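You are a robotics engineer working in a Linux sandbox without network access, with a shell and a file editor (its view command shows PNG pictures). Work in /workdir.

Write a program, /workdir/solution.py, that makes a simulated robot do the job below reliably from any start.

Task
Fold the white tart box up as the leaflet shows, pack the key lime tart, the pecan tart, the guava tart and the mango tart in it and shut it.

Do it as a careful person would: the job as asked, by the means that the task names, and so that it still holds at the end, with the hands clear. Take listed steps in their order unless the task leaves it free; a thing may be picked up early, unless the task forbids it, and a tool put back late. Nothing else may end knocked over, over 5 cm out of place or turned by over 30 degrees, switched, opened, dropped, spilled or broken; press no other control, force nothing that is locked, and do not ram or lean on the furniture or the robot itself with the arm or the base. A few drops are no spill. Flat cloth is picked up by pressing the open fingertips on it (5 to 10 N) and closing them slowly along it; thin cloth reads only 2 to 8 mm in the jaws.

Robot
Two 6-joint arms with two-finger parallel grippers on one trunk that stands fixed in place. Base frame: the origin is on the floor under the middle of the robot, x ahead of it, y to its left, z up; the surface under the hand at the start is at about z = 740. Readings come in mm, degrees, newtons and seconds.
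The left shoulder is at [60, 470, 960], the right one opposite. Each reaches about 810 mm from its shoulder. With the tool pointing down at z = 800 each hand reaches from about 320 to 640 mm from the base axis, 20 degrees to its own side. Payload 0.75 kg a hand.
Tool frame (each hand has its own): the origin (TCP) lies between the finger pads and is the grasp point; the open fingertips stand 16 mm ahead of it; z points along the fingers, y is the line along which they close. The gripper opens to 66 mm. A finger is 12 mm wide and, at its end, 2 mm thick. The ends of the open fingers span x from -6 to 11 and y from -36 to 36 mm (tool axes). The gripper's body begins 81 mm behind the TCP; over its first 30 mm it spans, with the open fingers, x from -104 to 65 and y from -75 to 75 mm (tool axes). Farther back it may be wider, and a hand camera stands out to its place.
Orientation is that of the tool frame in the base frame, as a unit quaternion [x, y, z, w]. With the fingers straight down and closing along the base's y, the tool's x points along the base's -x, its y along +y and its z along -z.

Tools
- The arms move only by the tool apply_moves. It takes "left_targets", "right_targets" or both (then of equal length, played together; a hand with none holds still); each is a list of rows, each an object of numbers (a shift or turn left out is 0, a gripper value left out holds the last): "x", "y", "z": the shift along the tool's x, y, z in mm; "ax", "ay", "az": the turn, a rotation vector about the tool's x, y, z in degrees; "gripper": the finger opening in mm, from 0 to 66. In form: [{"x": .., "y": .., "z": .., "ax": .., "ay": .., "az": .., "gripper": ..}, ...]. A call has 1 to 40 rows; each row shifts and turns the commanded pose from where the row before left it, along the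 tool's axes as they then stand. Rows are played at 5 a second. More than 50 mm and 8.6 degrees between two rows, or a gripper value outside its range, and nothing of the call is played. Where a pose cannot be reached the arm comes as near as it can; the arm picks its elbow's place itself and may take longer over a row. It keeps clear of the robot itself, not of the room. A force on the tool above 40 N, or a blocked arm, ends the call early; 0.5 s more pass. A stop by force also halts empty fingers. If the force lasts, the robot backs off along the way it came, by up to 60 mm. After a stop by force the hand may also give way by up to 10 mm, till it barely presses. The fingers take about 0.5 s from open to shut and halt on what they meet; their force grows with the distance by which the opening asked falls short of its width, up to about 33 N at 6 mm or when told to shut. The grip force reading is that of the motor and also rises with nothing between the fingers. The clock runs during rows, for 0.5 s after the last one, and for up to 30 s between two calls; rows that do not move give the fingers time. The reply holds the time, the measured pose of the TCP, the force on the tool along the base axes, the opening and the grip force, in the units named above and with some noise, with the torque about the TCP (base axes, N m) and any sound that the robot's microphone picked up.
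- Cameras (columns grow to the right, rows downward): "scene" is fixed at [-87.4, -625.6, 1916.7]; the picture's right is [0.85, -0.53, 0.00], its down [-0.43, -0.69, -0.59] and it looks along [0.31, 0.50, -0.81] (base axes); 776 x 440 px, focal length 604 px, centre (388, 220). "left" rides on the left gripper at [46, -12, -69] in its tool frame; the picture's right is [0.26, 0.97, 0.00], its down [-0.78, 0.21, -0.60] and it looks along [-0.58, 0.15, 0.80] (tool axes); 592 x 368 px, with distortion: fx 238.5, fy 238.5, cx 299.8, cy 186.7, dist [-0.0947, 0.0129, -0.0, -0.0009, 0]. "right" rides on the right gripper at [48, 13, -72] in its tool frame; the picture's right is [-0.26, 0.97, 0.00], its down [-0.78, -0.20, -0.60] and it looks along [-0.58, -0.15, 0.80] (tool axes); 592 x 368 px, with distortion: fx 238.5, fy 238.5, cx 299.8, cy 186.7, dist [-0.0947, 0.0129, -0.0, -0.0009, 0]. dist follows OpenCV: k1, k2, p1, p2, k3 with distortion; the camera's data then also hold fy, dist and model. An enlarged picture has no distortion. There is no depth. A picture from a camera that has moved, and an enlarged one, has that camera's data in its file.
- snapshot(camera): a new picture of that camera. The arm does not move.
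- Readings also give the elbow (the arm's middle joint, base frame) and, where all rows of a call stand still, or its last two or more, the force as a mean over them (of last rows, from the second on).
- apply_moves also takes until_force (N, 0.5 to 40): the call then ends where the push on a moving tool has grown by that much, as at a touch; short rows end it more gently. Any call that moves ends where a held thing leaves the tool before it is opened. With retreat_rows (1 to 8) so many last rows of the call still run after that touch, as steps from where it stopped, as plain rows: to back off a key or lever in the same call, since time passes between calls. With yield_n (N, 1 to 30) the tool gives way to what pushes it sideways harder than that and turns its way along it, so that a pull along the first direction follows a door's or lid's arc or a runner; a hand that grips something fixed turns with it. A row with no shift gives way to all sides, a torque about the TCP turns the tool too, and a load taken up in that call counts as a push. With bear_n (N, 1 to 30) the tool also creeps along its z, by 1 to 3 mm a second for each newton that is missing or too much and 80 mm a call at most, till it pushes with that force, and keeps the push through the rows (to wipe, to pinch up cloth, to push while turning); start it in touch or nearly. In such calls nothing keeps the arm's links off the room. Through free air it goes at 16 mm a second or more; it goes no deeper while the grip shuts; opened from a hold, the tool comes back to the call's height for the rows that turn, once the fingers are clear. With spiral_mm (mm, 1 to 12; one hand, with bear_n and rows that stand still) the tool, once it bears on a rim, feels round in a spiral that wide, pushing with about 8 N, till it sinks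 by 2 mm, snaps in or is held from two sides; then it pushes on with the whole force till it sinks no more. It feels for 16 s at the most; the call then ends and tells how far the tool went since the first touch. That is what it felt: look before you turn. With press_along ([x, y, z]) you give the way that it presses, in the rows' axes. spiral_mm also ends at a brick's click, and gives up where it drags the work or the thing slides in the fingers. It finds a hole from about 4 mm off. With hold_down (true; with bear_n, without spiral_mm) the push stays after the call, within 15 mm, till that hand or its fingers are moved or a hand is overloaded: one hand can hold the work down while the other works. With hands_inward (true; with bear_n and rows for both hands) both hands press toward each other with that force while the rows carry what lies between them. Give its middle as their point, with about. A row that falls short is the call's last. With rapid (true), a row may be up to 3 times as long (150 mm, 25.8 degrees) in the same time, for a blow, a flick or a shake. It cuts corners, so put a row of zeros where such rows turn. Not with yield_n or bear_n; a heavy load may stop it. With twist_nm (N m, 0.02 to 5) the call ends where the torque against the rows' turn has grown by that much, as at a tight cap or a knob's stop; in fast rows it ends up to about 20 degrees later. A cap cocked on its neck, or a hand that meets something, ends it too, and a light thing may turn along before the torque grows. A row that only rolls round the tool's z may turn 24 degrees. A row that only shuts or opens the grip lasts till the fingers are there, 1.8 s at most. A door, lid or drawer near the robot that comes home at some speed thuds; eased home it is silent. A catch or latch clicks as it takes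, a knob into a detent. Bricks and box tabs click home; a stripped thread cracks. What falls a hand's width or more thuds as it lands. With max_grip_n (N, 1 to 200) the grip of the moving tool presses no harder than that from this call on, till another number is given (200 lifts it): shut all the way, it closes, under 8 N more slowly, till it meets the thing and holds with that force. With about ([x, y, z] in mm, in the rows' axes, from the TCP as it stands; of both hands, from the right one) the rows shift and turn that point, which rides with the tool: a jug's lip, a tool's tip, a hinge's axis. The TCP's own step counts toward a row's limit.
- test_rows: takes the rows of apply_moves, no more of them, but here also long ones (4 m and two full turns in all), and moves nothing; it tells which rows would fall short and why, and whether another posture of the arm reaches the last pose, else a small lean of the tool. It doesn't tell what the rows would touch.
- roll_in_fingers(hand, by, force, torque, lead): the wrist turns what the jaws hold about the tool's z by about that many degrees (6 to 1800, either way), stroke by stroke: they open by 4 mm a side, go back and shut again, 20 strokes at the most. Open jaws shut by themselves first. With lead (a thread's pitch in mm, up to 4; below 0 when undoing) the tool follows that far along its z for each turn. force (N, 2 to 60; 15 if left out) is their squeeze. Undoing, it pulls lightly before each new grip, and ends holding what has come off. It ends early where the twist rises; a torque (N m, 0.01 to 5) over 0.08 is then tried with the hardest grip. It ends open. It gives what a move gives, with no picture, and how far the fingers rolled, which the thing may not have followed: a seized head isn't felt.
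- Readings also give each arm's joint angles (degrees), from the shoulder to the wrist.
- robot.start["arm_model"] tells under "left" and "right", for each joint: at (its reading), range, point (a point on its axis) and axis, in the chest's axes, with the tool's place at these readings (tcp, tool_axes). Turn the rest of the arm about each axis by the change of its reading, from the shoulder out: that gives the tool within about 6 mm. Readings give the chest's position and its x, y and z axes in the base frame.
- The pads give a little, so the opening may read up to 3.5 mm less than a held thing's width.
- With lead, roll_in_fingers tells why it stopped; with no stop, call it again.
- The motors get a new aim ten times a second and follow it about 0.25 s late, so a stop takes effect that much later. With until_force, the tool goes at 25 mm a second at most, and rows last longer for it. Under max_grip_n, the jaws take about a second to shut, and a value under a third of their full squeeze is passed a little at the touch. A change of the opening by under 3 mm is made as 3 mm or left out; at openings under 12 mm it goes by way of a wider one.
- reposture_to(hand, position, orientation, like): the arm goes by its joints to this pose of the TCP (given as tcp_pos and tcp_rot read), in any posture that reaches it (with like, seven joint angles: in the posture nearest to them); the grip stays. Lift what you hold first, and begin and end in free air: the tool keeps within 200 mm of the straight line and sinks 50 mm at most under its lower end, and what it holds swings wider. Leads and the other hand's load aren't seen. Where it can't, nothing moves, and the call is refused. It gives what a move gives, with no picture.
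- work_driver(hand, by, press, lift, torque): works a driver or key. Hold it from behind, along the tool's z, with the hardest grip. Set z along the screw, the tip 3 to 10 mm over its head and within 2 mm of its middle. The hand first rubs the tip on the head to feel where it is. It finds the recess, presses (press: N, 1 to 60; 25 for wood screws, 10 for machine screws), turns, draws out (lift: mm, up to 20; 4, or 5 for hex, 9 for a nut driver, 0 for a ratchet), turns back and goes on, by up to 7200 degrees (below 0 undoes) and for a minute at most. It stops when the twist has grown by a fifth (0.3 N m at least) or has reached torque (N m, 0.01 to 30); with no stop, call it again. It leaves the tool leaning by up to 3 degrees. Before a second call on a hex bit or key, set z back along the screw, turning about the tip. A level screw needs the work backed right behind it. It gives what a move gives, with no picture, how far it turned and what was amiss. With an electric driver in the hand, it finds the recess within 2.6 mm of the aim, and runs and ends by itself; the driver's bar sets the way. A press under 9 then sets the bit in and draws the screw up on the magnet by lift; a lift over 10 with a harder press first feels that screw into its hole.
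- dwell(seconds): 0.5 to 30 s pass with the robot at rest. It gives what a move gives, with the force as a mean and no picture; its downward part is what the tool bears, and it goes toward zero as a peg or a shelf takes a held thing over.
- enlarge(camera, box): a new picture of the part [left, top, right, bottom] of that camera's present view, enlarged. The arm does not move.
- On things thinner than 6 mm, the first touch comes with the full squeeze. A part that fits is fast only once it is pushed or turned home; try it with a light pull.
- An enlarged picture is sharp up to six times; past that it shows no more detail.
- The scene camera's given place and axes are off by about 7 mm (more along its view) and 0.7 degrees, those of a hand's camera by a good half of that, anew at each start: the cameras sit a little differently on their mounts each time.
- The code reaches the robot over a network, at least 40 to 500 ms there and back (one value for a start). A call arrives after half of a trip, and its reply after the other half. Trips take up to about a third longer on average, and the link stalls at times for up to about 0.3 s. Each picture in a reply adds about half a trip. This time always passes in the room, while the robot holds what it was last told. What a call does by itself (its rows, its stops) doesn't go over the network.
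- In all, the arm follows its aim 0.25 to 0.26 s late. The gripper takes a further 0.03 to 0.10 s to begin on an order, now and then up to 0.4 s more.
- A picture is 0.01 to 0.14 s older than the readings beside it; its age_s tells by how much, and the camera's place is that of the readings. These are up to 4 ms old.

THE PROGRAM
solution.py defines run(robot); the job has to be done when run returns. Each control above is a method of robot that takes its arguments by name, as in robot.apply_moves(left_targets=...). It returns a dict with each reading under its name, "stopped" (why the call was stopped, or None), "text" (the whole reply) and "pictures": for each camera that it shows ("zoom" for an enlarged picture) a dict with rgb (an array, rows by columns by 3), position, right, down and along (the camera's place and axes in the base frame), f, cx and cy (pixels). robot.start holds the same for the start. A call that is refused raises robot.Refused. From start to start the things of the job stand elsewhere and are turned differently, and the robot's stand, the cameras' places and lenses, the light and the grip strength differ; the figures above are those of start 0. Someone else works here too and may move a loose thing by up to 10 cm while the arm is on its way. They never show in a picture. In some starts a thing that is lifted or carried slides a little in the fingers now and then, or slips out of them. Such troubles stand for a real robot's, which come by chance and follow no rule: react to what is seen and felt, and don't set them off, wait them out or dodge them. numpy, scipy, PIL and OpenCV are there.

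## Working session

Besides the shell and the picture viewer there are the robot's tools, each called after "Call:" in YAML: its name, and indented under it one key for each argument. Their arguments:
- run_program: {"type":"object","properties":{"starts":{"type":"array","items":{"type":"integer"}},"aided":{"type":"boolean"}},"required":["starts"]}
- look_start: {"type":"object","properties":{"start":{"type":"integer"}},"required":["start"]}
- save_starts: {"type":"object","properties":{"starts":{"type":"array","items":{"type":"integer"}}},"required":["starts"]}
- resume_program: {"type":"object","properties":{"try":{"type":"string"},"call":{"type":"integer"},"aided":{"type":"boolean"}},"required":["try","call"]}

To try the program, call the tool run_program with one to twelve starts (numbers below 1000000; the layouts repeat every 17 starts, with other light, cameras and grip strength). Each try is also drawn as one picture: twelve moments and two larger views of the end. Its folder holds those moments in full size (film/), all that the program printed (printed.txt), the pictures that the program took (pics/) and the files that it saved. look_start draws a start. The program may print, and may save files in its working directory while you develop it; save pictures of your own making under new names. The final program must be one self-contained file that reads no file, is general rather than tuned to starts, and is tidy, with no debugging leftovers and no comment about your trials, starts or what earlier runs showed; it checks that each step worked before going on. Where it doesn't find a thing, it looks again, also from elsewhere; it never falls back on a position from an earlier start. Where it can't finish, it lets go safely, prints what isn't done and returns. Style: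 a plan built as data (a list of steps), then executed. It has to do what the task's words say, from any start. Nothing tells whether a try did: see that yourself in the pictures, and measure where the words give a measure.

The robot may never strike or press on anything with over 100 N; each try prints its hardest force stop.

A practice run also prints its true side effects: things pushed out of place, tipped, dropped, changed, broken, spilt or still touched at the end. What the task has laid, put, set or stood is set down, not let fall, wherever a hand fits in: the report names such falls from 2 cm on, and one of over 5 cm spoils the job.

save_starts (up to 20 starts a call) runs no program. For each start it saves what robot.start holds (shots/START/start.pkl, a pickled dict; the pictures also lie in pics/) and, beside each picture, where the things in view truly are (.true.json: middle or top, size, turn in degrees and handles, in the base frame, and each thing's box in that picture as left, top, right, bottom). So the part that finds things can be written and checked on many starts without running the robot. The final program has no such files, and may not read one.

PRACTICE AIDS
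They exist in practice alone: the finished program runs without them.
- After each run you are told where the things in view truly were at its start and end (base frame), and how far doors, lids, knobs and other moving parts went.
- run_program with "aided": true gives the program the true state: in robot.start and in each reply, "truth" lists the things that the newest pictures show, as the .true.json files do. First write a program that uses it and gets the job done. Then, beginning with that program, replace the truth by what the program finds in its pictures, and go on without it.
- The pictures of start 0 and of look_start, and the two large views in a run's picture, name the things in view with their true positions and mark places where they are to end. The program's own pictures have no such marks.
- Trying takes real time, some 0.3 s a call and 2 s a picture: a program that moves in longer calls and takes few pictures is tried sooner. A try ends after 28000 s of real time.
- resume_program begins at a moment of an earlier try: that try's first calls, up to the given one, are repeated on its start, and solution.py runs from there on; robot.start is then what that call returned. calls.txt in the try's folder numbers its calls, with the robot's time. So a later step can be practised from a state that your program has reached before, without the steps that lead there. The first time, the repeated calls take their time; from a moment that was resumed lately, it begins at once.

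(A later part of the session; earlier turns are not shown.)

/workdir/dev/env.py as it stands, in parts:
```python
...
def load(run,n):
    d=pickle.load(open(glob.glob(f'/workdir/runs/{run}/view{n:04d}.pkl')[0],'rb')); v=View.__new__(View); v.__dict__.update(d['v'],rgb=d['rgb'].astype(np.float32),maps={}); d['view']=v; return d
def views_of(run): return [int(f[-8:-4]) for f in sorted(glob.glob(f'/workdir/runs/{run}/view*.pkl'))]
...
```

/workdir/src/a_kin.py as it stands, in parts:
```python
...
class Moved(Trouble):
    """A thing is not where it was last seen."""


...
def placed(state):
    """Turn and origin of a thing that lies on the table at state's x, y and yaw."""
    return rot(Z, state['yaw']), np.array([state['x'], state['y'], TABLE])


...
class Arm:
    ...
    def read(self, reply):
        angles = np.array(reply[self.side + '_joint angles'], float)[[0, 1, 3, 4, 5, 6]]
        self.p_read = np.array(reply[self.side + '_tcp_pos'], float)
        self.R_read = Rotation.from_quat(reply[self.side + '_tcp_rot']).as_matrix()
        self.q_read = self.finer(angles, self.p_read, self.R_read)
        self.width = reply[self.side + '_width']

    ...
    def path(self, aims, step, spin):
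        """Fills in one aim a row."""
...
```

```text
truly, at the start (base frame, mm): white tart box middle [417.0, 365.0, 741.0], turned 17.0 degrees; key lime tart middle [372.0, -65.0, 754.0], turned -61.0 degrees; white tart box inside top [416.0, 367.0, 743.0], turned 17.0 degrees; pecan tart middle [411.0, -137.0, 754.0], turned -36.0 degrees; guava tart middle [444.0, -26.0, 754.0], turned -11.0 degrees; mango tart middle [483.0, -98.0, 754.0], turned 14.0 degrees; small baking tin middle [427.0, -82.0, 744.0], turned -61.0 degrees; white tart box front wall middle [448.0, 262.0, 741.0], turned to -0.0 degrees (shut 90.0, open 0.0); white tart box left front ear middle [335.0, 228.0, 741.0], turned to -0.0 degrees (shut 90.0, open 0.0); white tart box left side middle [303.0, 331.0, 741.0], turned to 0.0 degrees (shut 90.0, open 0.0); white tart box wall top middle [457.0, 233.0, 741.0], turned to -0.0 degrees (shut 90.0, open 0.0); white tart box inner wall middle [465.0, 205.0, 741.0], turned to -0.0 degrees (shut 90.0, open 0.0); white tart box back wall middle [385.0, 469.0, 741.0], turned to -0.0 degrees (shut 90.0, open 0.0); white tart box left back ear middle [272.0, 434.0, 741.0], turned to 0.0 degrees (shut 90.0, open 0.0); white tart box right front ear middle [561.0, 297.0, 741.0], turned to -0.0 degrees (shut 90.0, open 0.0); white tart box right side middle [530.0, 400.0, 741.0], turned to 0.0 degrees (shut 90.0, open 0.0)
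truly, at the end (base frame, mm): white tart box back wall middle [378.0, 217.0, 768.0], turned to 87.6 degrees (shut 90.0, open 0.0); white tart box lid middle [365.0, 142.0, 795.0], turned to 91.8 degrees (shut 90.0, open 0.0); white tart box left lid wing middle [281.0, 153.0, 775.0], turned to 94.2 degrees (shut 90.0, open 0.0); white tart box left side middle [274.0, 151.0, 768.0], turned to 89.9 degrees (shut 90.0, open 0.0); white tart box right side middle [455.0, 120.0, 768.0], turned to 90.0 degrees (shut 90.0, open 0.0); white tart box wall top middle [351.0, 58.0, 794.0], turned to 93.9 degrees (shut 90.0, open 0.0); white tart box inner wall middle [352.0, 62.0, 768.0], turned to 85.3 degrees (shut 90.0, open 0.0); white tart box front wall middle [351.0, 55.0, 768.0], turned to 89.5 degrees (shut 90.0, open 0.0); small baking tin middle [428.0, -85.0, 744.0], turned -61.0 degrees
truly, parts that move: white tart box front wall turns from 90 (shut) to 0 (open) degrees: -0 at the start, -2.3 to 90.5 on the way, 89.5 at the end; white tart box left front ear turns from 90 (shut) to 0 (open) degrees: -0 at the start, -73.1 to 153.3 on the way, 89.6 at the end; white tart box left side turns from 90 (shut) to 0 (open) degrees: 0 at the start, 0 to 159.3 on the way, 89.9 at the end; white tart box wall top turns from 90 (shut) to 0 (open) degrees: -0 at the start, -0.1 to 97.5 on the way, 93.9 at the end; white tart box inner wall turns from 90 (shut) to 0 (open) degrees: -0 at the start, -0 to 110.3 on the way, 85.3 at the end; white tart box back wall turns from 90 (shut) to 0 (open) degrees: -0 at the start, -0.8 to 90.5 on the way, 87.6 at the end; white tart box left back ear turns from 90 (shut) to 0 (open) degrees: 0 at the start, -73 to 152.5 on the way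, 89.5 at the end; white tart box right front ear turns from 90 (shut) to 0 (open) degrees: -0 at the start, -73.6 to 146.7 on the way, 89.6 at the end
ended at step 31, call 569, 1227s, real 1493s, cpu 106s, 247 MB

start 204: the program ran to its end; ended at 1181 s after 536 calls; force stops 0; side effects: none; picture: runs/077_start204/film.png
truly, at the start (base frame, mm): white tart box middle [299.0, 94.0, 741.0], turned -17.0 degrees; key lime tart middle [304.0, -349.0, 754.0], turned 11.0 degrees; white tart box inside top [300.0, 95.0, 743.0], turned -17.0 degrees; pecan tart middle [385.0, -333.0, 754.0], turned 36.0 degrees; guava tart middle [288.0, -269.0, 754.0], turned 61.0 degrees; mango tart middle [368.0, -252.0, 754.0], turned 86.0 degrees; white tart box right front ear middle [382.0, -43.0, 741.0], turned to -0.0 degrees (shut 90.0, open 0.0); white tart box front wall middle [268.0, -10.0, 741.0], turned to -0.0 degrees (shut 90.0, open 0.0); white tart box right side middle [413.0, 60.0, 741.0], turned to 0.0 degrees (shut 90.0, open 0.0); white tart box wall top middle [260.0, -39.0, 741.0], turned to -0.0 degrees (shut 90.0, open 0.0); white tart box inner wall middle [251.0, -67.0, 741.0], turned to -0.0 degrees (shut 90.0, open 0.0); white tart box right back ear middle [443.0, 163.0, 741.0], turned to 0.0 degrees (shut 90.0, open 0.0); white tart box back wall middle [330.0, 198.0, 741.0], turned to -0.0 degrees (shut 90.0, open 0.0); white tart box left side middle [186.0, 128.0, 741.0], turned to -0.0 degrees (shut 90.0, open 0.0); small baking tin middle [336.0, -301.0, 744.0], turned 11.0 degrees; white tart box left back ear middle [217.0, 231.0, 741.0], turned to 0.0 degrees (shut 90.0, open 0.0)
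truly, at the end (base frame, mm): white tart box inside top [355.0, 10.0, 743.0], turned -10.0 degrees; small baking tin middle [336.0, -301.0, 744.0], turned 11.0 degrees; white tart box back wall middle [369.0, 90.0, 768.0], turned to 87.6 degrees (shut 90.0, open 0.0); white tart box wall top middle [341.0, -69.0, 794.0], turned to 93.9 degrees (shut 90.0, open 0.0); white tart box front wall middle [340.0, -72.0, 768.0], turned to 89.5 degrees (shut 90.0, open 0.0); white tart box inner wall middle [341.0, -65.0, 768.0], turned to 85.3 degrees (shut 90.0, open 0.0); white tart box lid flap middle [342.0, -60.0, 771.0], turned to 87.0 degrees (shut 90.0, open 0.0); white tart box lid middle [356.0, 16.0, 794.0], turned to 92.7 degrees (shut 90.0, open 0.0)
truly, parts that move: white tart box right front ear turns from 90 (shut) to 0 (open) degrees: -0 at the start, -74.1 to 146.8 on the way, 89.6 at the end; white tart box front wall turns from 90 (shut) to 0 (open) degrees: -0 at the start, -1.5 to 90.5 on the way, 89.5 at the end; white tart box right side turns from 90 (shut) to 0 (open) degrees: 0 at the start, 0 to 159.7 on the way, 90 at the end; white tart box wall top turns from 90 (shut) to 0 (open) degrees: -0 at the start, -0.1 to 97.6 on the way, 93.9 at the end; white tart box inner wall turns from 90 (shut) to 0 (open) degrees: -0 at the start, -0 to 111 on the way, 85.3 at the end; white tart box right back ear turns from 90 (shut) to 0 (open) degrees: 0 at the start, -70.9 to 152.8 on the way, 89.5 at the end; white tart box back wall turns from 90 (shut) to 0 (open) degrees: -0 at the start, -1.4 to 90.5 on the way, 87.6 at the end; white tart box left side turns from 90 (shut) to 0 (open) degrees: -0 at the start, -0 to 159.7 on the way, 89.8 at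 the end
ended at step 31, call 536, 1181s, real 1429s, cpu 105s, 248 MB

start 205: the program ran to its end; ended at 1039 s after 494 calls; force stops 0; side effects: none; picture: runs/077_start205/film.png
truly, at the start (base frame, mm): white tart box middle [334.0, 127.0, 741.0], turned -12.0 degrees; key lime tart middle [432.0, -169.0, 754.0], turned -94.0 degrees; white tart box inside top [334.0, 129.0, 743.0], turned -12.0 degrees; pecan tart middle [426.0, -251.0, 754.0], turned -69.0 degrees; guava tart middle [513.0, -175.0, 754.0], turned -44.0 degrees; mango tart middle [508.0, -256.0, 754.0], turned -19.0 degrees; white tart box front wall middle [312.0, 21.0, 741.0], turned to -0.0 degrees (shut 90.0, open 0.0); white tart box wall top middle [306.0, -8.0, 741.0], turned to -0.0 degrees (shut 90.0, open 0.0); white tart box right side middle [450.0, 104.0, 741.0], turned to 0.0 degrees (shut 90.0, open 0.0); white tart box right front ear middle [428.0, -2.0, 741.0], turned to -0.0 degrees (shut 90.0, open 0.0); white tart box inner wall middle [300.0, -37.0, 741.0], turned to -0.0 degrees (shut 90.0, open 0.0); white tart box left side middle [218.0, 151.0, 741.0], turned to -0.0 degrees (shut 90.0, open 0.0); white tart box left front ear middle [197.0, 45.0, 741.0], turned to -0.0 degrees (shut 90.0, open 0.0); white tart box back wall middle [355.0, 233.0, 741.0], turned to -0.0 degrees (shut 90.0, open 0.0); white tart box right back ear middle [471.0, 209.0, 741.0], turned to 0.0 degrees (shut 90.0, open 0.0); white tart box left back ear middle [240.0, 256.0, 741.0], turned to 0.0 degrees (shut 90.0, open 0.0)
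truly, at the end (base frame, mm): white tart box inside top [340.0, 14.0, 743.0], turned -9.0 degrees; small baking tin middle [470.0, -213.0, 744.0], turned -94.0 degrees; white tart box back wall middle [352.0, 94.0, 768.0], turned to 87.6 degrees (shut 90.0, open 0.0); white tart box wall top middle [328.0, -65.0, 794.0], turned to 94.0 degrees (shut 90.0, open 0.0); white tart box front wall middle [328.0, -68.0, 768.0], turned to 89.5 degrees (shut 90.0, open 0.0); white tart box lid flap middle [329.0, -57.0, 774.0], turned to 87.7 degrees (shut 90.0, open 0.0); white tart box inner wall middle [329.0, -61.0, 768.0], turned to 85.2 degrees (shut 90.0, open 0.0); white tart box lid middle [341.0, 20.0, 795.0], turned to 91.9 degrees (shut 90.0, open 0.0)
truly, parts that move: white tart box front wall turns from 90 (shut) to 0 (open) degrees: -0 at the start, -0.4 to 90.5 on the way, 89.5 at the end; white tart box wall top turns from 90 (shut) to 0 (open) degrees: -0 at the start, -0.1 to 98 on the way, 94 at the end; white tart box right side turns from 90 (shut) to 0 (open) degrees: 0 at the start, 0 to 159.7 on the way, 89.9 at the end; white tart box right front ear turns from 90 (shut) to 0 (open) degrees: -0 at the start, -74 to 152 on the way, 89.6 at the end; white tart box inner wall turns from 90 (shut) to 0 (open) degrees: -0 at the start, -0 to 110.9 on the way, 85.2 at the end; white tart box left side turns from 90 (shut) to 0 (open) degrees: -0 at the start, -0 to 159.7 on the way, 90.4 at the end; white tart box left front ear turns from 90 (shut) to 0 (open) degrees: -0 at the start, -74.1 to 151.8 on the way, 89.6 at the end; white tart box back wall turns from 90 (shut) to 0 (open) degrees: -0 at the start, -1.3 to 90.5 on the way, 87.6 at the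 end
ended at step 31, call 494, 1038s, real 1258s, cpu 92s, 245 MB

start 206: the program ran to its end; ended at 1168 s after 524 calls; force stops 0; side effects: none; picture: runs/077_start206/film.png
truly, at the start (base frame, mm): white tart box middle [295.0, 148.0, 741.0], turned 10.0 degrees; key lime tart middle [427.0, -334.0, 754.0], turned 34.0 degrees; white tart box inside top [295.0, 150.0, 743.0], turned 10.0 degrees; pecan tart middle [496.0, -289.0, 754.0], turned 59.0 degrees; guava tart middle [382.0, -266.0, 754.0], turned 84.0 degrees; mango tart middle [451.0, -220.0, 754.0], turned 109.0 degrees; white tart box front wall middle [314.0, 42.0, 741.0], turned to -0.0 degrees (shut 90.0, open 0.0); white tart box wall top middle [320.0, 12.0, 741.0], turned to -0.0 degrees (shut 90.0, open 0.0); white tart box right front ear middle [430.0, 63.0, 741.0], turned to -0.0 degrees (shut 90.0, open 0.0); white tart box inner wall middle [325.0, -17.0, 741.0], turned to -0.0 degrees (shut 90.0, open 0.0); small baking tin middle [439.0, -277.0, 744.0], turned 34.0 degrees; white tart box right side middle [411.0, 169.0, 741.0], turned to 0.0 degrees (shut 90.0, open 0.0); white tart box left front ear middle [198.0, 21.0, 741.0], turned to -0.0 degrees (shut 90.0, open 0.0); white tart box left side middle [179.0, 127.0, 741.0], turned to 0.0 degrees (shut 90.0, open 0.0); white tart box back wall middle [276.0, 255.0, 741.0], turned to -0.0 degrees (shut 90.0, open 0.0); white tart box right back ear middle [392.0, 275.0, 741.0], turned to 0.0 degrees (shut 90.0, open 0.0)
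truly, at the end (base frame, mm): white tart box inside top [358.0, 9.0, 743.0], turned -10.0 degrees; small baking tin middle [439.0, -277.0, 744.0], turned 34.0 degrees; white tart box wall top middle [343.0, -70.0, 794.0], turned to 94.1 degrees (shut 90.0, open 0.0); white tart box back wall middle [372.0, 88.0, 768.0], turned to 87.7 degrees (shut 90.0, open 0.0); white tart box front wall middle [343.0, -74.0, 768.0], turned to 89.5 degrees (shut 90.0, open 0.0); white tart box inner wall middle [344.0, -66.0, 768.0], turned to 85.2 degrees (shut 90.0, open 0.0); white tart box lid flap middle [345.0, -62.0, 769.0], turned to 86.4 degrees (shut 90.0, open 0.0); white tart box lid middle [359.0, 14.0, 793.0], turned to 93.4 degrees (shut 90.0, open 0.0)
truly, parts that move: white tart box front wall turns from 90 (shut) to 0 (open) degrees: -0 at the start, -2.1 to 90.5 on the way, 89.5 at the end; white tart box wall top turns from 90 (shut) to 0 (open) degrees: -0 at the start, -0.2 to 98.1 on the way, 94.1 at the end; white tart box right front ear turns from 90 (shut) to 0 (open) degrees: -0 at the start, -72.6 to 148.4 on the way, 89.6 at the end; white tart box inner wall turns from 90 (shut) to 0 (open) degrees: -0 at the start, -0 to 109.8 on the way, 85.2 at the end; white tart box right side turns from 90 (shut) to 0 (open) degrees: 0 at the start, 0 to 159.2 on the way, 90 at the end; white tart box left front ear turns from 90 (shut) to 0 (open) degrees: -0 at the start, -70.6 to 153.1 on the way, 89.6 at the end; white tart box left side turns from 90 (shut) to 0 (open) degrees: 0 at the start, 0 to 158.6 on the way, 90 at the end; white tart box back wall turns from 90 (shut) to 0 (open) degrees: -0 at the start, -1.3 to 90.5 on the way, 87.7 at the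 end
ended at step 31, call 524, 1168s, real 1420s, cpu 98s, 247 MB

start 207: the program ran to its end; ended at 1138 s after 533 calls; force stops 0; side effects: none; picture: runs/077_start207/film.png
truly, at the start (base frame, mm): white tart box middle [311.0, 51.0, 741.0], turned 20.0 degrees; key lime tart middle [386.0, -344.0, 754.0], turned 90.0 degrees; white tart box inside top [311.0, 53.0, 743.0], turned 20.0 degrees; pecan tart middle [385.0, -262.0, 754.0], turned 115.0 degrees; guava tart middle [304.0, -344.0, 754.0], turned 140.0 degrees; mango tart middle [303.0, -262.0, 754.0], turned 165.0 degrees; white tart box front wall middle [349.0, -50.0, 741.0], turned to -0.0 degrees (shut 90.0, open 0.0); white tart box wall top middle [359.0, -78.0, 741.0], turned to -0.0 degrees (shut 90.0, open 0.0); white tart box left front ear middle [238.0, -90.0, 741.0], turned to -0.0 degrees (shut 90.0, open 0.0); white tart box left side middle [200.0, 10.0, 741.0], turned to 0.0 degrees (shut 90.0, open 0.0); white tart box inner wall middle [369.0, -106.0, 741.0], turned to -0.0 degrees (shut 90.0, open 0.0); white tart box right front ear middle [459.0, -9.0, 741.0], turned to -0.0 degrees (shut 90.0, open 0.0); white tart box right side middle [422.0, 92.0, 741.0], turned to 0.0 degrees (shut 90.0, open 0.0); white tart box back wall middle [274.0, 153.0, 741.0], turned to -0.0 degrees (shut 90.0, open 0.0); white tart box left back ear middle [163.0, 111.0, 741.0], turned to 0.0 degrees (shut 90.0, open 0.0); small baking tin middle [345.0, -303.0, 744.0], turned 90.0 degrees
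truly, at the end (base frame, mm): white tart box inside top [348.0, 9.0, 743.0], turned -11.0 degrees; small baking tin middle [344.0, -303.0, 744.0], turned 90.0 degrees; white tart box wall top middle [332.0, -70.0, 794.0], turned to 94.0 degrees (shut 90.0, open 0.0); white tart box back wall middle [363.0, 88.0, 768.0], turned to 87.7 degrees (shut 90.0, open 0.0); white tart box front wall middle [332.0, -73.0, 768.0], turned to 89.5 degrees (shut 90.0, open 0.0); white tart box inner wall middle [333.0, -66.0, 768.0], turned to 85.3 degrees (shut 90.0, open 0.0); white tart box lid flap middle [334.0, -62.0, 770.0], turned to 86.6 degrees (shut 90.0, open 0.0); white tart box lid middle [349.0, 14.0, 793.0], turned to 93.1 degrees (shut 90.0, open 0.0)
truly, parts that move: white tart box front wall turns from 90 (shut) to 0 (open) degrees: -0 at the start, -0.6 to 90.5 on the way, 89.5 at the end; white tart box wall top turns from 90 (shut) to 0 (open) degrees: -0 at the start, -0.1 to 98.3 on the way, 94 at the end; white tart box left front ear turns from 90 (shut) to 0 (open) degrees: -0 at the start, -73.7 to 152.9 on the way, 89.6 at the end; white tart box left side turns from 90 (shut) to 0 (open) degrees: 0 at the start, 0 to 159.5 on the way, 89.9 at the end; white tart box inner wall turns from 90 (shut) to 0 (open) degrees: -0 at the start, -0 to 110.8 on the way, 85.3 at the end; white tart box right front ear turns from 90 (shut) to 0 (open) degrees: -0 at the start, -71.9 to 150.2 on the way, 89.6 at the end; white tart box right side turns from 90 (shut) to 0 (open) degrees: 0 at the start, 0 to 159 on the way, 90 at the end; white tart box back wall turns from 90 (shut) to 0 (open) degrees: -0 at the start, -0.6 to 90.5 on the way, 87.7 at the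 end
ended at step 31, call 533, 1138s, real 1388s, cpu 100s, 247 MB

start 208: the program ran to its end; ended at 1381 s after 522 calls; force stops 0; side effects: none; picture: runs/077_start208/film.png
truly, at the start (base frame, mm): white tart box middle [425.0, 145.0, 741.0], turned -8.0 degrees; key lime tart middle [466.0, -343.0, 754.0], turned 149.0 degrees; white tart box inside top [425.0, 147.0, 743.0], turned -8.0 degrees; pecan tart middle [395.0, -301.0, 754.0], turned 174.0 degrees; guava tart middle [424.0, -413.0, 754.0], turned -161.0 degrees; mango tart middle [353.0, -372.0, 754.0], turned -136.0 degrees; small baking tin middle [410.0, -357.0, 744.0], turned 149.0 degrees; white tart box left front ear middle [294.0, 54.0, 741.0], turned to -0.0 degrees (shut 90.0, open 0.0); white tart box front wall middle [411.0, 38.0, 741.0], turned to -0.0 degrees (shut 90.0, open 0.0); white tart box wall top middle [407.0, 8.0, 741.0], turned to -0.0 degrees (shut 90.0, open 0.0); white tart box inner wall middle [403.0, -21.0, 741.0], turned to -0.0 degrees (shut 90.0, open 0.0); white tart box left side middle [308.0, 161.0, 741.0], turned to 0.0 degrees (shut 90.0, open 0.0); white tart box right front ear middle [528.0, 23.0, 741.0], turned to -0.0 degrees (shut 90.0, open 0.0); white tart box right side middle [542.0, 130.0, 741.0], turned to 0.0 degrees (shut 90.0, open 0.0); white tart box left back ear middle [322.0, 267.0, 741.0], turned to 0.0 degrees (shut 90.0, open 0.0); white tart box back wall middle [439.0, 252.0, 741.0], turned to -0.0 degrees (shut 90.0, open 0.0)
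truly, at the end (base frame, mm): white tart box inside top [349.0, 35.0, 743.0], turned -7.0 degrees; small baking tin middle [410.0, -357.0, 744.0], turned 149.0 degrees; white tart box back wall middle [358.0, 115.0, 768.0], turned to 87.6 degrees (shut 90.0, open 0.0); white tart box wall top middle [340.0, -45.0, 794.0], turned to 92.9 degrees (shut 90.0, open 0.0); white tart box front wall middle [339.0, -48.0, 768.0], turned to 89.5 degrees (shut 90.0, open 0.0); white tart box lid middle [350.0, 40.0, 796.0], turned to 91.5 degrees (shut 90.0, open 0.0); white tart box lid flap middle [341.0, -37.0, 775.0], turned to 88.1 degrees (shut 90.0, open 0.0); white tart box inner wall middle [340.0, -41.0, 768.0], turned to 86.3 degrees (shut 90.0, open 0.0)
truly, parts that move: white tart box left front ear turns from 90 (shut) to 0 (open) degrees: -0 at the start, -75.3 to 152.5 on the way, 89.6 at the end; white tart box front wall turns from 90 (shut) to 0 (open) degrees: -0 at the start, -3.1 to 90.5 on the way, 89.5 at the end; white tart box wall top turns from 90 (shut) to 0 (open) degrees: -0 at the start, -0.1 to 98.1 on the way, 92.9 at the end; white tart box inner wall turns from 90 (shut) to 0 (open) degrees: -0 at the start, -0 to 110.6 on the way, 86.3 at the end; white tart box left side turns from 90 (shut) to 0 (open) degrees: 0 at the start, 0 to 160 on the way, 89.9 at the end; white tart box right front ear turns from 90 (shut) to 0 (open) degrees: -0 at the start, -74.4 to 152 on the way, 89.6 at the end; white tart box right side turns from 90 (shut) to 0 (open) degrees: 0 at the start, 0 to 159.8 on the way, 89.9 at the end; white tart box left back ear turns from 90 (shut) to 0 (open) degrees: 0 at the start, -75.3 to 153.3 on the way, 89.5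 at the end
crease a wing: the box seems to have moved
ended at step 31, call 522, 1381s, real 1588s, cpu 104s, 244 MB

start 209: the program ran to its end; ended at 1262 s after 607 calls; force stops 0; side effects: none; picture: runs/077_start209/film.png
truly, at the start (base frame, mm): white tart box middle [361.0, 247.0, 741.0], turned 9.0 degrees; key lime tart middle [376.0, -49.0, 754.0], turned -137.0 degrees; white tart box inside top [361.0, 249.0, 743.0], turned 9.0 degrees; pecan tart middle [316.0, -105.0, 754.0], turned -112.0 degrees; guava tart middle [432.0, -109.0, 754.0], turned -87.0 degrees; mango tart middle [372.0, -165.0, 754.0], turned -62.0 degrees; small baking tin middle [374.0, -107.0, 744.0], turned -137.0 degrees; white tart box left front ear middle [261.0, 123.0, 741.0], turned to -0.0 degrees (shut 90.0, open 0.0); white tart box left side middle [245.0, 230.0, 741.0], turned to 0.0 degrees (shut 90.0, open 0.0); white tart box front wall middle [378.0, 140.0, 741.0], turned to -0.0 degrees (shut 90.0, open 0.0); white tart box wall top middle [382.0, 111.0, 741.0], turned to -0.0 degrees (shut 90.0, open 0.0); white tart box inner wall middle [386.0, 82.0, 741.0], turned to -0.0 degrees (shut 90.0, open 0.0); white tart box left back ear middle [229.0, 336.0, 741.0], turned to 0.0 degrees (shut 90.0, open 0.0); white tart box back wall middle [345.0, 354.0, 741.0], turned to -0.0 degrees (shut 90.0, open 0.0); white tart box right front ear middle [494.0, 159.0, 741.0], turned to -0.0 degrees (shut 90.0, open 0.0); white tart box right side middle [478.0, 265.0, 741.0], turned to 0.0 degrees (shut 90.0, open 0.0)
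truly, at the end (base frame, mm): white tart box back wall middle [379.0, 198.0, 768.0], turned to 87.5 degrees (shut 90.0, open 0.0); white tart box lid middle [367.0, 124.0, 796.0], turned to 91.2 degrees (shut 90.0, open 0.0); white tart box left lid wing middle [282.0, 133.0, 776.0], turned to 94.4 degrees (shut 90.0, open 0.0); white tart box left side middle [276.0, 130.0, 768.0], turned to 89.8 degrees (shut 90.0, open 0.0); white tart box right side middle [457.0, 102.0, 768.0], turned to 89.8 degrees (shut 90.0, open 0.0); small baking tin middle [377.0, -106.0, 744.0], turned -137.0 degrees; white tart box wall top middle [354.0, 39.0, 794.0], turned to 93.9 degrees (shut 90.0, open 0.0); white tart box lid flap middle [356.0, 47.0, 776.0], turned to 88.3 degrees (shut 90.0, open 0.0); tart box leaflet middle [689.0, 258.0, 873.0], turned -86.0 degrees; white tart box inner wall middle [355.0, 43.0, 768.0], turned to 85.4 degrees (shut 90.0, open 0.0); white tart box front wall middle [354.0, 36.0, 768.0], turned to 89.5 degrees (shut 90.0, open 0.0)
truly, parts that move: white tart box left front ear turns from 90 (shut) to 0 (open) degrees: -0 at the start, -70 to 152.5 on the way, 89.6 at the end; white tart box left side turns from 90 (shut) to 0 (open) degrees: 0 at the start, 0 to 158.4 on the way, 89.8 at the end; white tart box front wall turns from 90 (shut) to 0 (open) degrees: -0 at the start, -1.2 to 90.5 on the way, 89.5 at the end; white tart box wall top turns from 90 (shut) to 0 (open) degrees: -0 at the start, -0.1 to 98.3 on the way, 93.9 at the end; white tart box inner wall turns from 90 (shut) to 0 (open) degrees: -0 at the start, -0 to 111.7 on the way, 85.4 at the end; white tart box left back ear turns from 90 (shut) to 0 (open) degrees: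 0 at the start, -70 to 152.2 on the way, 89.5 at the end; white tart box back wall turns from 90 (shut) to 0 (open) degrees: -0 at the start, -1.1 to 90.5 on the way, 87.5 at the end; white tart box right front ear turns from 90 (shut) to 0 (open) degrees: -0 at the start, -74.3 to 150.5 on the way, 89.6 at the end
ended at step 31, call 607, 1262s, real 1513s, cpu 108s, 248 MB

start 210: the program ran to its end; ended at 1216 s after 538 calls; force stops 0; side effects: none; picture: runs/077_start210/film.png
truly, at the start (base frame, mm): white tart box middle [417.0, 76.0, 741.0], turned 1.0 degrees; key lime tart middle [526.0, -199.0, 754.0], turned 166.0 degrees; white tart box inside top [417.0, 78.0, 743.0], turned 1.0 degrees; pecan tart middle [446.0, -179.0, 754.0], turned -169.0 degrees; guava tart middle [506.0, -278.0, 754.0], turned -144.0 degrees; mango tart middle [427.0, -259.0, 754.0], turned -119.0 degrees; white tart box left side middle [299.0, 74.0, 741.0], turned to 0.0 degrees (shut 90.0, open 0.0); small baking tin middle [476.0, -229.0, 744.0], turned 166.0 degrees; white tart box left back ear middle [297.0, 181.0, 741.0], turned to 0.0 degrees (shut 90.0, open 0.0); white tart box back wall middle [415.0, 184.0, 741.0], turned to -0.0 degrees (shut 90.0, open 0.0); white tart box inner wall middle [421.0, -91.0, 741.0], turned to -0.0 degrees (shut 90.0, open 0.0); white tart box left front ear middle [301.0, -34.0, 741.0], turned to -0.0 degrees (shut 90.0, open 0.0); white tart box front wall middle [419.0, -32.0, 741.0], turned to -0.0 degrees (shut 90.0, open 0.0); white tart box wall top middle [420.0, -62.0, 741.0], turned to -0.0 degrees (shut 90.0, open 0.0); white tart box right side middle [535.0, 79.0, 741.0], turned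 to 0.0 degrees (shut 90.0, open 0.0); white tart box left lid wing middle [305.0, 288.0, 741.0], turned to 0.0 degrees (shut 90.0, open 0.0)
truly, at the end (base frame, mm): white tart box middle [347.0, 8.0, 741.0], turned -10.0 degrees; white tart box inside top [347.0, 10.0, 743.0], turned -10.0 degrees; small baking tin middle [476.0, -229.0, 744.0], turned 166.0 degrees; white tart box wall top middle [333.0, -69.0, 794.0], turned to 94.5 degrees (shut 90.0, open 0.0); white tart box back wall middle [361.0, 90.0, 768.0], turned to 87.7 degrees (shut 90.0, open 0.0); white tart box front wall middle [332.0, -72.0, 768.0], turned to 89.5 degrees (shut 90.0, open 0.0); white tart box inner wall middle [334.0, -65.0, 768.0], turned to 84.7 degrees (shut 90.0, open 0.0); white tart box lid flap middle [334.0, -61.0, 768.0], turned to 85.9 degrees (shut 90.0, open 0.0)
truly, parts that move: white tart box left side turns from 90 (shut) to 0 (open) degrees: 0 at the start, 0 to 159.1 on the way, 90 at the end; white tart box left back ear turns from 90 (shut) to 0 (open) degrees: 0 at the start, -72.3 to 153.1 on the way, 89.5 at the end; white tart box back wall turns from 90 (shut) to 0 (open) degrees: -0 at the start, -1.4 to 90.5 on the way, 87.7 at the end; white tart box inner wall turns from 90 (shut) to 0 (open) degrees: -0 at the start, -0 to 110.9 on the way, 84.7 at the end; white tart box left front ear turns from 90 (shut) to 0 (open) degrees: -0 at the start, -72.4 to 152.9 on the way, 89.6 at the end; white tart box front wall turns from 90 (shut) to 0 (open) degrees: -0 at the start, -2.1 to 90.5 on the way, 89.5 at the end; white tart box wall top turns from 90 (shut) to 0 (open) degrees: -0 at the start, -0.1 to 98.3 on the way, 94.5 at the end; white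 tart box right side turns from 90 (shut) to 0 (open) degrees: 0 at the start, 0 to 159.9 on the way, 89.9 at the end
ended at step 31, call 538, 1216s, real 1440s, cpu 114s, 247 MB

start 212: the program ran to its end; ended at 1225 s after 544 calls; force stops 0; side effects: none; picture: runs/077_start212/film.png
truly, at the start (base frame, mm): white tart box middle [410.0, 143.0, 741.0], turned -167.0 degrees; key lime tart middle [540.0, -378.0, 754.0], turned 82.0 degrees; white tart box inside top [410.0, 142.0, 743.0], turned -167.0 degrees; pecan tart middle [552.0, -297.0, 754.0], turned 107.0 degrees; guava tart middle [459.0, -366.0, 754.0], turned 132.0 degrees; mango tart middle [471.0, -285.0, 754.0], turned 157.0 degrees; white tart box right back ear middle [319.0, 12.0, 741.0], turned to 0.0 degrees (shut 90.0, open 0.0); small baking tin middle [505.0, -332.0, 744.0], turned 82.0 degrees; white tart box right side middle [295.0, 116.0, 741.0], turned to 0.0 degrees (shut 90.0, open 0.0); white tart box right lid wing middle [354.0, -90.0, 741.0], turned to 0.0 degrees (shut 90.0, open 0.0); white tart box back wall middle [434.0, 38.0, 741.0], turned to -0.0 degrees (shut 90.0, open 0.0); white tart box lid middle [458.0, -62.0, 741.0], turned to 0.0 degrees (shut 90.0, open 0.0); white tart box right front ear middle [270.0, 221.0, 741.0], turned to -0.0 degrees (shut 90.0, open 0.0); white tart box lid flap middle [480.0, -158.0, 741.0], turned to 0.0 degrees (shut 90.0, open 0.0); white tart box front wall middle [385.0, 249.0, 741.0], turned to -0.0 degrees (shut 90.0, open 0.0); white tart box left back ear middle [549.0, 66.0, 741.0], turned to 0.0 degrees (shut 90.0, open 0.0)
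truly, at the end (base frame, mm): white tart box inside top [347.0, 10.0, 743.0], turned -9.0 degrees; small baking tin middle [505.0, -332.0, 744.0], turned 82.0 degrees; white tart box wall top middle [335.0, -69.0, 794.0], turned to 93.0 degrees (shut 90.0, open 0.0); white tart box back wall middle [359.0, 90.0, 768.0], turned to 87.6 degrees (shut 90.0, open 0.0); white tart box front wall middle [334.0, -72.0, 768.0], turned to 89.5 degrees (shut 90.0, open 0.0); white tart box lid flap middle [336.0, -61.0, 775.0], turned to 88.0 degrees (shut 90.0, open 0.0); white tart box inner wall middle [335.0, -65.0, 768.0], turned to 86.2 degrees (shut 90.0, open 0.0); white tart box lid middle [348.0, 16.0, 796.0], turned to 91.6 degrees (shut 90.0, open 0.0)
truly, parts that move: white tart box right back ear turns from 90 (shut) to 0 (open) degrees: 0 at the start, -72 to 153.1 on the way, 89.5 at the end; white tart box right side turns from 90 (shut) to 0 (open) degrees: 0 at the start, 0 to 160.3 on the way, 90.2 at the end; white tart box right lid wing turns from 90 (shut) to 0 (open) degrees: 0 at the start, 0 to 163.1 on the way, 96 at the end; white tart box back wall turns from 90 (shut) to 0 (open) degrees: -0 at the start, -1.4 to 90.5 on the way, 87.6 at the end; white tart box lid turns from 90 (shut) to 0 (open) degrees: 0 at the start, -0.6 to 91.6 on the way, 91.6 at the end; white tart box right front ear turns from 90 (shut) to 0 (open) degrees: -0 at the start, -76.1 to 147.7 on the way, 89.6 at the end; white tart box lid flap turns from 90 (shut) to 0 (open) degrees: 0 at the start, -15.2 to 95.3 on the way, 88 at the end; white tart box front wall turns from 90 (shut) to 0 (open) degrees: -0 at the start, -3.6 to 90.5 on the way, 89.5 at the end
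fold the flap in: the box seems to have moved
ended at step 31, call 544, 1225s, real 1452s, cpu 99s, 247 MB
```

```bash
cd /workdir; cat > dev/things.py <<'E'
# per run: jumps of tarts/tin/leaflet between sightings (truth), and final places of tarts in the box
exec(open('/workdir/dev/env.py').read())
for run in sorted(glob.glob(f'/workdir/runs/{sys.argv[1]}_*')):
    run=os.path.basename(run); last={}; out=[]; fin={}
    for n in views_of(run):
        d=pickle.load(open(f'/workdir/runs/{run}/view{n:04d}.pkl','rb'))
        for k,t in d['T'].items():
            if k.endswith(' tart') or k in('small baking tin','tart box leaflet'):
                p=np.array(t['centre']); tb=d['true']
                inbox='x' in tb and np.abs(((p-placed(tb)[1])@placed(tb)[0])[:2]).max()<85
                if k in last and np.linalg.norm(p-last[k])>3 and not inbox and not ('tin' in d['step']) and not(k in fin): out.append(f"{k.split()[0][:5]}@{n}({d['step'][:12]}):{np.linalg.norm(p-last[k]):.0f}")
                if inbox and k.endswith(' tart'): fin[k]=((p-placed(tb)[1])@placed(tb)[0]).round().astype(int).tolist()
                last[k]=p
    print(run,list(fin.values()),out)
E
python3 dev/things.py 077; python3 dev/things.py 076; grep -B3 -A3 "FAILED" runs/077_start208/log.txt runs/077_start212/log.txt runs/077_start200/log.txt | cut -c14-230
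```

```text
077_start200 [[-34, 31, 13], [34, 30, 13], [-34, -30, 13], [33, -27, 13]] ['key@460(pack the key):290', 'pecan@477(pack the pec):168', 'guava@496(pack the gua):249', 'mango@513(pack the man):130']
077_start201 [[-41, 37, 13], [41, 41, 13], [-39, -44, 13], [36, -46, 13]] ['key@493(pack the key):93', 'pecan@510(pack the pec):148', 'guava@527(pack the gua):125', 'mango@544(pack the man):127']
077_start202 [[-38, 34, 13], [35, 34, 13], [-34, -31, 13], [34, -32, 13]] ['key@52(put the blan):10', 'pecan@52(put the blan):10', 'guava@52(put the blan):8', 'mango@52(put the blan):6', 'key@64(put the blan):45', 'pecan@64(put the blan):45', 'guava@64(put the blan):25', 'mango@64(put the blan):27', 'key@119(raise a side):120', 'pecan@119(raise a side):80', 'guava@119(raise a side):160', 'mango@119(raise a side):136', 'small@490(pack the key):153', 'key@500(pack the key):320', 'pecan@519(pack the pec):196', 'tart@532(pack the gua):46', 'guava@539(pack the gua):317', 'mango@559(pack the man):218']
077_start203 [[-36, 33, 13], [33, 32, 13], [-35, -31, 13], [33, -32, 13]] ['key@460(pack the key):131', 'pecan@478(pack the pec):150', 'guava@495(pack the gua):189', 'mango@512(pack the man):183']
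077_start204 [[-34, 31, 13], [34, 30, 13], [-33, -30, 13], [33, -30, 13]] ['key@436(pack the key):258', 'pecan@454(pack the pec):233', 'guava@471(pack the gua):185', 'mango@488(pack the man):156']
077_start205 [[-34, 30, 13], [33, 29, 13], [-34, -31, 13], [34, -32, 13]] ['key@410(pack the key):171', 'pecan@428(pack the pec):170', 'guava@445(pack the gua):244', 'mango@462(pack the man):218']
077_start206 [[-34, 31, 13], [33, 34, 13], [-34, -31, 13], [32, -30, 13]] ['key@439(pack the key):272', 'pecan@457(pack the pec):229', 'guava@474(pack the gua):192', 'mango@491(pack the man):152']
077_start207 [[-35, 32, 13], [33, 34, 13], [-34, -30, 13], [34, -26, 13]] ['key@448(pack the key):268', 'pecan@465(pack the pec):164', 'guava@483(pack the gua):250', 'mango@500(pack the man):171']
077_start208 [[-37, 29, 13], [33, 31, 13], [-35, -29, 13], [35, -28, 13]] ['key@437(pack the key):316', 'pecan@455(pack the pec):223', 'guava@472(pack the gua):361', 'mango@489(pack the man):292']
077_start209 [[-39, 37, 13], [39, 43, 13], [-34, -36, 13], [35, -38, 13]] ['key@497(pack the key):137', 'pecan@516(pack the pec):91', 'guava@536(pack the gua):192', 'mango@553(pack the man):151']
077_start210 [[-36, 32, 13], [33, 34, 13], [-35, -29, 13], [33, -27, 13]] ['key@450(pack the key):261', 'pecan@467(pack the pec):129', 'guava@484(pack the gua):286', 'mango@501(pack the man):179']
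077_start212 [[-34, 35, 13], [32, 30, 13], [-34, -31, 13], [34, -30, 13]] ['key@460(pack the key):375', 'pecan@477(pack the pec):270', 'guava@495(pack the gua):315', 'mango@512(pack the man):210']
076_start103 [[-36, 29, 13], [34, 30, 13], [-38, -30, 13], [32, -29, 13]] ['key@429(pack the key):177', 'pecan@447(pack the pec):174', 'guava@464(pack the gua):249', 'mango@481(pack the man):224']
076_start104 [[-35, 33, 13], [35, 34, 13], [-34, -28, 13], [35, -31, 13]] ['key@424(pack the key):270', 'pecan@441(pack the pec):226', 'guava@458(pack the gua):193', 'mango@475(pack the man):149']
076_start106 [[-35, 31, 13], [33, 30, 13], [-35, -28, 13], [35, -31, 13]] ['key@424(pack the key):314', 'pecan@441(pack the pec):218', 'guava@458(pack the gua):356', 'mango@484(pack the man):285']
076_start110 [[-35, 32, 13], [34, 33, 13], [-35, -27, 13], [34, -30, 13]] ['key@441(pack the key):380', 'pecan@459(pack the pec):275', 'guava@476(pack the gua):323', 'mango@493(pack the man):218']
076_start113 [[-36, 34, 13], [32, 31, 13], [-35, -31, 13], [35, -31, 13]] ['tart@98(raise a side):5', 'key@468(pack the key):154', 'pecan@487(pack the pec):156', 'guava@504(pack the gua):220', 'mango@521(pack the man):201']
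076_start116 [[-42, 40, 13], [40, 40, 13], [-35, -43, 13], [36, -43, 13]] ['key@478(pack the key):91', 'pecan@495(pack the pec):154', 'guava@512(pack the gua):123', 'mango@529(pack the man):150']
076_start119 [[-36, 33, 13], [35, 33, 13], [-35, -28, 13], [34, -30, 13]] ['key@430(pack the key):260', 'pecan@447(pack the pec):233', 'guava@464(pack the gua):182', 'mango@481(pack the man):155']
076_start122 [[-35, 31, 13], [33, 33, 13], [-35, -30, 13], [33, -28, 13]] ['key@434(pack the key):265', 'pecan@451(pack the pec):164', 'guava@468(pack the gua):250', 'mango@485(pack the man):173']
076_start126 [[-35, 32, 13], [36, 31, 13], [-36, -30, 13], [35, -31, 13]] ['key@472(pack the key):213', 'pecan@489(pack the pec):112', 'guava@507(pack the gua):170', 'mango@524(pack the man):81']
076_start132 [[-35, 31, 13], [33, 32, 13], [-36, -28, 13], [34, -28, 13]] ['key@424(pack the key):289', 'pecan@441(pack the pec):167', 'guava@458(pack the gua):253', 'mango@477(pack the man):134']
076_start134 [[-35, 33, 13], [34, 33, 13], [-34, -30, 13], [33, -29, 13]] ['key@65(put the blan):48', 'pecan@65(put the blan):47', 'guava@65(put the blan):26', 'mango@65(put the blan):27', 'small@87(calibrate th):37', 'key@122(raise a side):129', 'pecan@122(raise a side):94', 'guava@122(raise a side):170', 'mango@122(raise a side):146', 'small@200(fold an ear ):131', 'key@505(pack the key):326', 'pecan@524(pack the pec):200', 'guava@544(pack the gua):321', 'mango@563(pack the man):218']
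t208/log.txt-#389 t=1032    go R [ 31.3 -69.6 196.5] e=[ 1.2  1.4 -0.7] w=66.0 | flap=-8 x=345 y=33 yaw=-7
t208/log.txt-#390 t=1038    go L [-16.5 110.  303.1] e=[-0.6 -1.   0.4] w=65.5 | flap=-8 x=345 y=33 yaw=-7
t208/log.txt-#392 t=1038   fit(44) 0.77/299 x=350.2 y=24.9 yaw=-8.3 [] err flap=+7.6 side-=-3.0 x=+4.9 y=-8.4 yaw=-1.8 0.7s
t208/log.txt:#392 t=1038   -> FAILED the box seems to have moved
t208/log.txt-#392 t=1038 STEP 22 crease a wing
t208/log.txt-#393 t=1047    go L [-71.  347.1 300.1] e=[ 0.4 -1.3  0.1] w=65.5 | flap=-8 x=345 y=33 yaw=-7
t208/log.txt-#394 t=1049    go R [ 1.5 32.4 86.2] e=[ 1.5 -1.1  0.1] w=66.0 | x=345 y=33 yaw=-6

t212/log.txt-#430 t=990    go R [ 29.3 -71.8 198.2] e=[-0.8 -1.   1.1] w=66.0 | x=348 y=14 yaw=-9
t212/log.txt-#431 t=993    go L [  5.2 137.1 304.8] e=[ 0.4 -1.2  3.1] w=66.0 | x=348 y=15 yaw=-9
t212/log.txt-#433 t=993   fit(44) 0.79/287 x=349.5 y=16.3 yaw=-8.4 [] err flap=+2.8 side-=-3.4 x=+1.7 y=+1.7 yaw=+0.4 0.6s
t212/log.txt:#433 t=993   -> FAILED the box seems to have moved
t212/log.txt-#433 t=993 STEP 23 fold the flap in
t212/log.txt-#434 t=996    go R [ 2.1  6.6 85.6] e=[ 2.1 -1.8 -0.5] w=66.0 | x=348 y=15 yaw=-9
t212/log.txt-#435 t=997    go R [ 0.1  7.8 15.1] e=[ 0.1 -0.6 -2. ] w=66.0 | x=348 y=15 yaw=-9

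t200/log.txt-#83 t=216    go R [  23.2 -109.3  162.4] e=[ 1.4 -2.2 -4.5] w=66.0 | x=357 y=118 yaw=-10
t200/log.txt-#84 t=218    go L [  8.9  72.8 172.6] e=[-0.2 -2.1 -5.6] w=66.0 | x=357 y=118 yaw=-10
t200/log.txt-#86 t=218   fit(44) 0.90/312 x=353.2 y=116.6 yaw=-9.7 side+=0.9 ear++=0.4 ear+-=0.2 ['105/1.00', '27/1.00', '19/1.00'] err x=-4.1 y=-1.6 yaw=+0.1 0.5s
t200/log.txt:#86 t=218   -> FAILED stopped in row 3 (right hand): the force on the tool passed its limit at 40 N (the readings are from after the stop); the commanded pose is now the measured one
t200/log.txt-#86 t=218 STEP 7 raise a side
t200/log.txt-#87 t=223    go L [-68.8 255.7 300.4] e=[-1.4  0.1  0.4] w=66.0 | x=357 y=118 yaw=-10
t200/log.txt-#88 t=229    go R [  59.7 -494.3  300. ] e=[-1.5 -0.9 -0. ] w=66.0 | x=357 y=118 yaw=-10
```

```bash
cd /workdir; grep "STEP\|CARRY\|DRAG\|refine tin\|refine leaf" runs/077_start202/log.txt | cut -c1-170 | head -50; cat > /tmp/l.py <<'E'
exec(open('/workdir/dev/env.py').read())
run=sys.argv[1]; last={}
for n in views_of(run):
    d=pickle.load(open(f'runs/{run}/view{n:04d}.pkl','rb'))
    for k in ('tart box leaflet','small baking tin','key lime tart'):
        t=d['T'].get(k)
        if t and (k not in last or np.abs(np.subtract(t['centre'],last[k][1])).max()>1): print(n,d['step'],k,t['centre'],t['yaw'],'last seen',last.get(k,[0])[0])
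        if t: last[k]=(n,t['centre'])
E
python3 /tmp/l.py 077_start202
```

```text
#0 t=0 STEP 0 find the leaflet
#1 t=0   refine leaflet None 1.00/144 [535.6 329.   16.3] moved [-0.4  9.  -1.7] 
#1 t=0 STEP 1 find the blank
#2 t=0 STEP 2 calibrate the arms
#24 t=61 STEP 3 measure the leaflet
#28 t=71   refine leaflet left 1.00/169 [543.3 331.5  16.9] moved [ 2.7 -2.5  0.6] 
#28 t=71 STEP 4 move the tin out of the way
#31 t=79   refine tin right 0.96/70 [ 354.6 -192.5   35.7] moved [ 0.6  1.5 -0.3] ([351.0, -193.0], 126.0)
#33 t=86   refine tin right 0.96/26 [ 354.5 -193.1   35.6] moved [-0.2 -0.6 -0.1] ([351.0, -193.0], 126.0)
#41 t=98   refine tin right 0.96/51 [ 355.4 -198.7    1.8] moved [ 0.7  1.3 -1.2] ([351.0, -200.0], 92.0)
#41 t=98 STEP 5 put the blank within reach
#41 t=98 DRAG [ 336.5  291.4 -155.4] -> [332. 115.]
#53 t=120 DRAG [ 335.9  206.5 -155. ] -> [334. 113.]
#65 t=143 STEP 6 calibrate the arms there
#87 t=211 STEP 7 raise a side
#105 t=262 STEP 8 turn the lid to the left
#105 t=262 CARRY [ 330.3  140.8 -148.6] -> [342. 127.   0.]
#116 t=292 STEP 9 raise a side
#135 t=342 STEP 10 fold an ear in
#135 t=342 CARRY [342.1 130.3   0.6] -> [368.  130.   -3.7]
#172 t=402 STEP 11 fold an ear in
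#172 t=402 CARRY [370.2 129.   -3.2] -> [376.  138.    3.7]
#208 t=466 STEP 12 fold an ear in
#230 t=503 STEP 13 fold an ear in
#230 t=503 CARRY [375.7 137.9   3.8] -> [342.  172.   -6.3]
#268 t=576 STEP 14 raise the front wall
#287 t=616 STEP 15 roll the inner wall over
#287 t=616 CARRY [342.9 172.8  -6.3] -> [315.  157.  -12.7]
#320 t=690 STEP 16 click the tabs in
#320 t=690 STEP 17 press the front wall home
#320 t=690 CARRY [299.5  85.8 -11.6] -> [348.  18.  -8.]
#347 t=737 STEP 18 raise the back wall
#366 t=792 STEP 19 fold a wing in
#385 t=840 STEP 20 fold a wing in
#403 t=872 STEP 21 crease a wing
#403 t=872 CARRY [347.3  15.8  -7.8] -> [334.   12.    1.3]
#437 t=942 STEP 22 crease a wing
#437 t=942 CARRY [335.2  13.5   1.8] -> [350.  18. -10.]
#469 t=1009 STEP 23 fold the flap in
#487 t=1040 STEP 24 pack the key lime tart
#507 t=1073 STEP 25 pack the pecan tart
#526 t=1100 STEP 26 pack the guava tart
#546 t=1133 STEP 27 pack the mango tart
#566 t=1165 STEP 28 shut the lid
#589 t=1229 STEP 29 put the tin back
#592 t=1241   refine tin right 0.82/50 [ 433.  -330.5   26.9] moved [-0.4 -5.7 -1.9] ([429.0, -332.0], 117.0)
#603 t=1261   refine tin right 0.70/19 [ 433.5 -330.8   26.4] moved [ 0.5 -0.4 -0.5] ([429.0, -332.0], 117.0)
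#614 t=1278   refine tin right 0.93/52 [ 355.8 -192.9   35.8] moved [1.4 0.1 0.2] ([352.0, -194.0], 126.0)
#614 t=1278 STEP 30 take the hands away
1 find the leaflet small baking tin [351.0, -193.0, 744.0] 126.0 last seen 0
1 find the leaflet key lime tart [408.0, -203.0, 754.0] 126.0 last seen 0
9 calibrate the arms tart box leaflet [626.0, 359.0, 873.0] -73.0 last seen 0
41 move the tin out of the way small baking tin [351.0, -200.0, 744.0] 92.0 last seen 33
41 move the tin out of the way key lime tart [392.0, -240.0, 754.0] 92.0 last seen 33
52 put the blank within reach key lime tart [390.0, -250.0, 754.0] 89.0 last seen 44
64 put the blank within reach key lime tart [376.0, -293.0, 754.0] 75.0 last seen 56
119 raise a side key lime tart [482.0, -349.0, 754.0] 117.0 last seen 108
490 pack the key lime tart small baking tin [429.0, -332.0, 744.0] 117.0 last seen 41
500 pack the key lime tart key lime tart [295.0, -98.0, 822.0] 117.0 last seen 496
507 pack the key lime tart key lime tart [317.0, 56.0, 753.0] 118.0 last seen 500
532 pack the guava tart tart box leaflet [631.0, 405.0, 873.0] -73.0 last seen 31
588 shut the lid key lime tart [315.0, 49.0, 753.0] 118.0 last seen 569
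600 put the tin back key lime tart [318.0, 73.0, 753.0] 118.0 last seen 594
614 put the tin back small baking tin [352.0, -194.0, 744.0] 126.0 last seen 603
```

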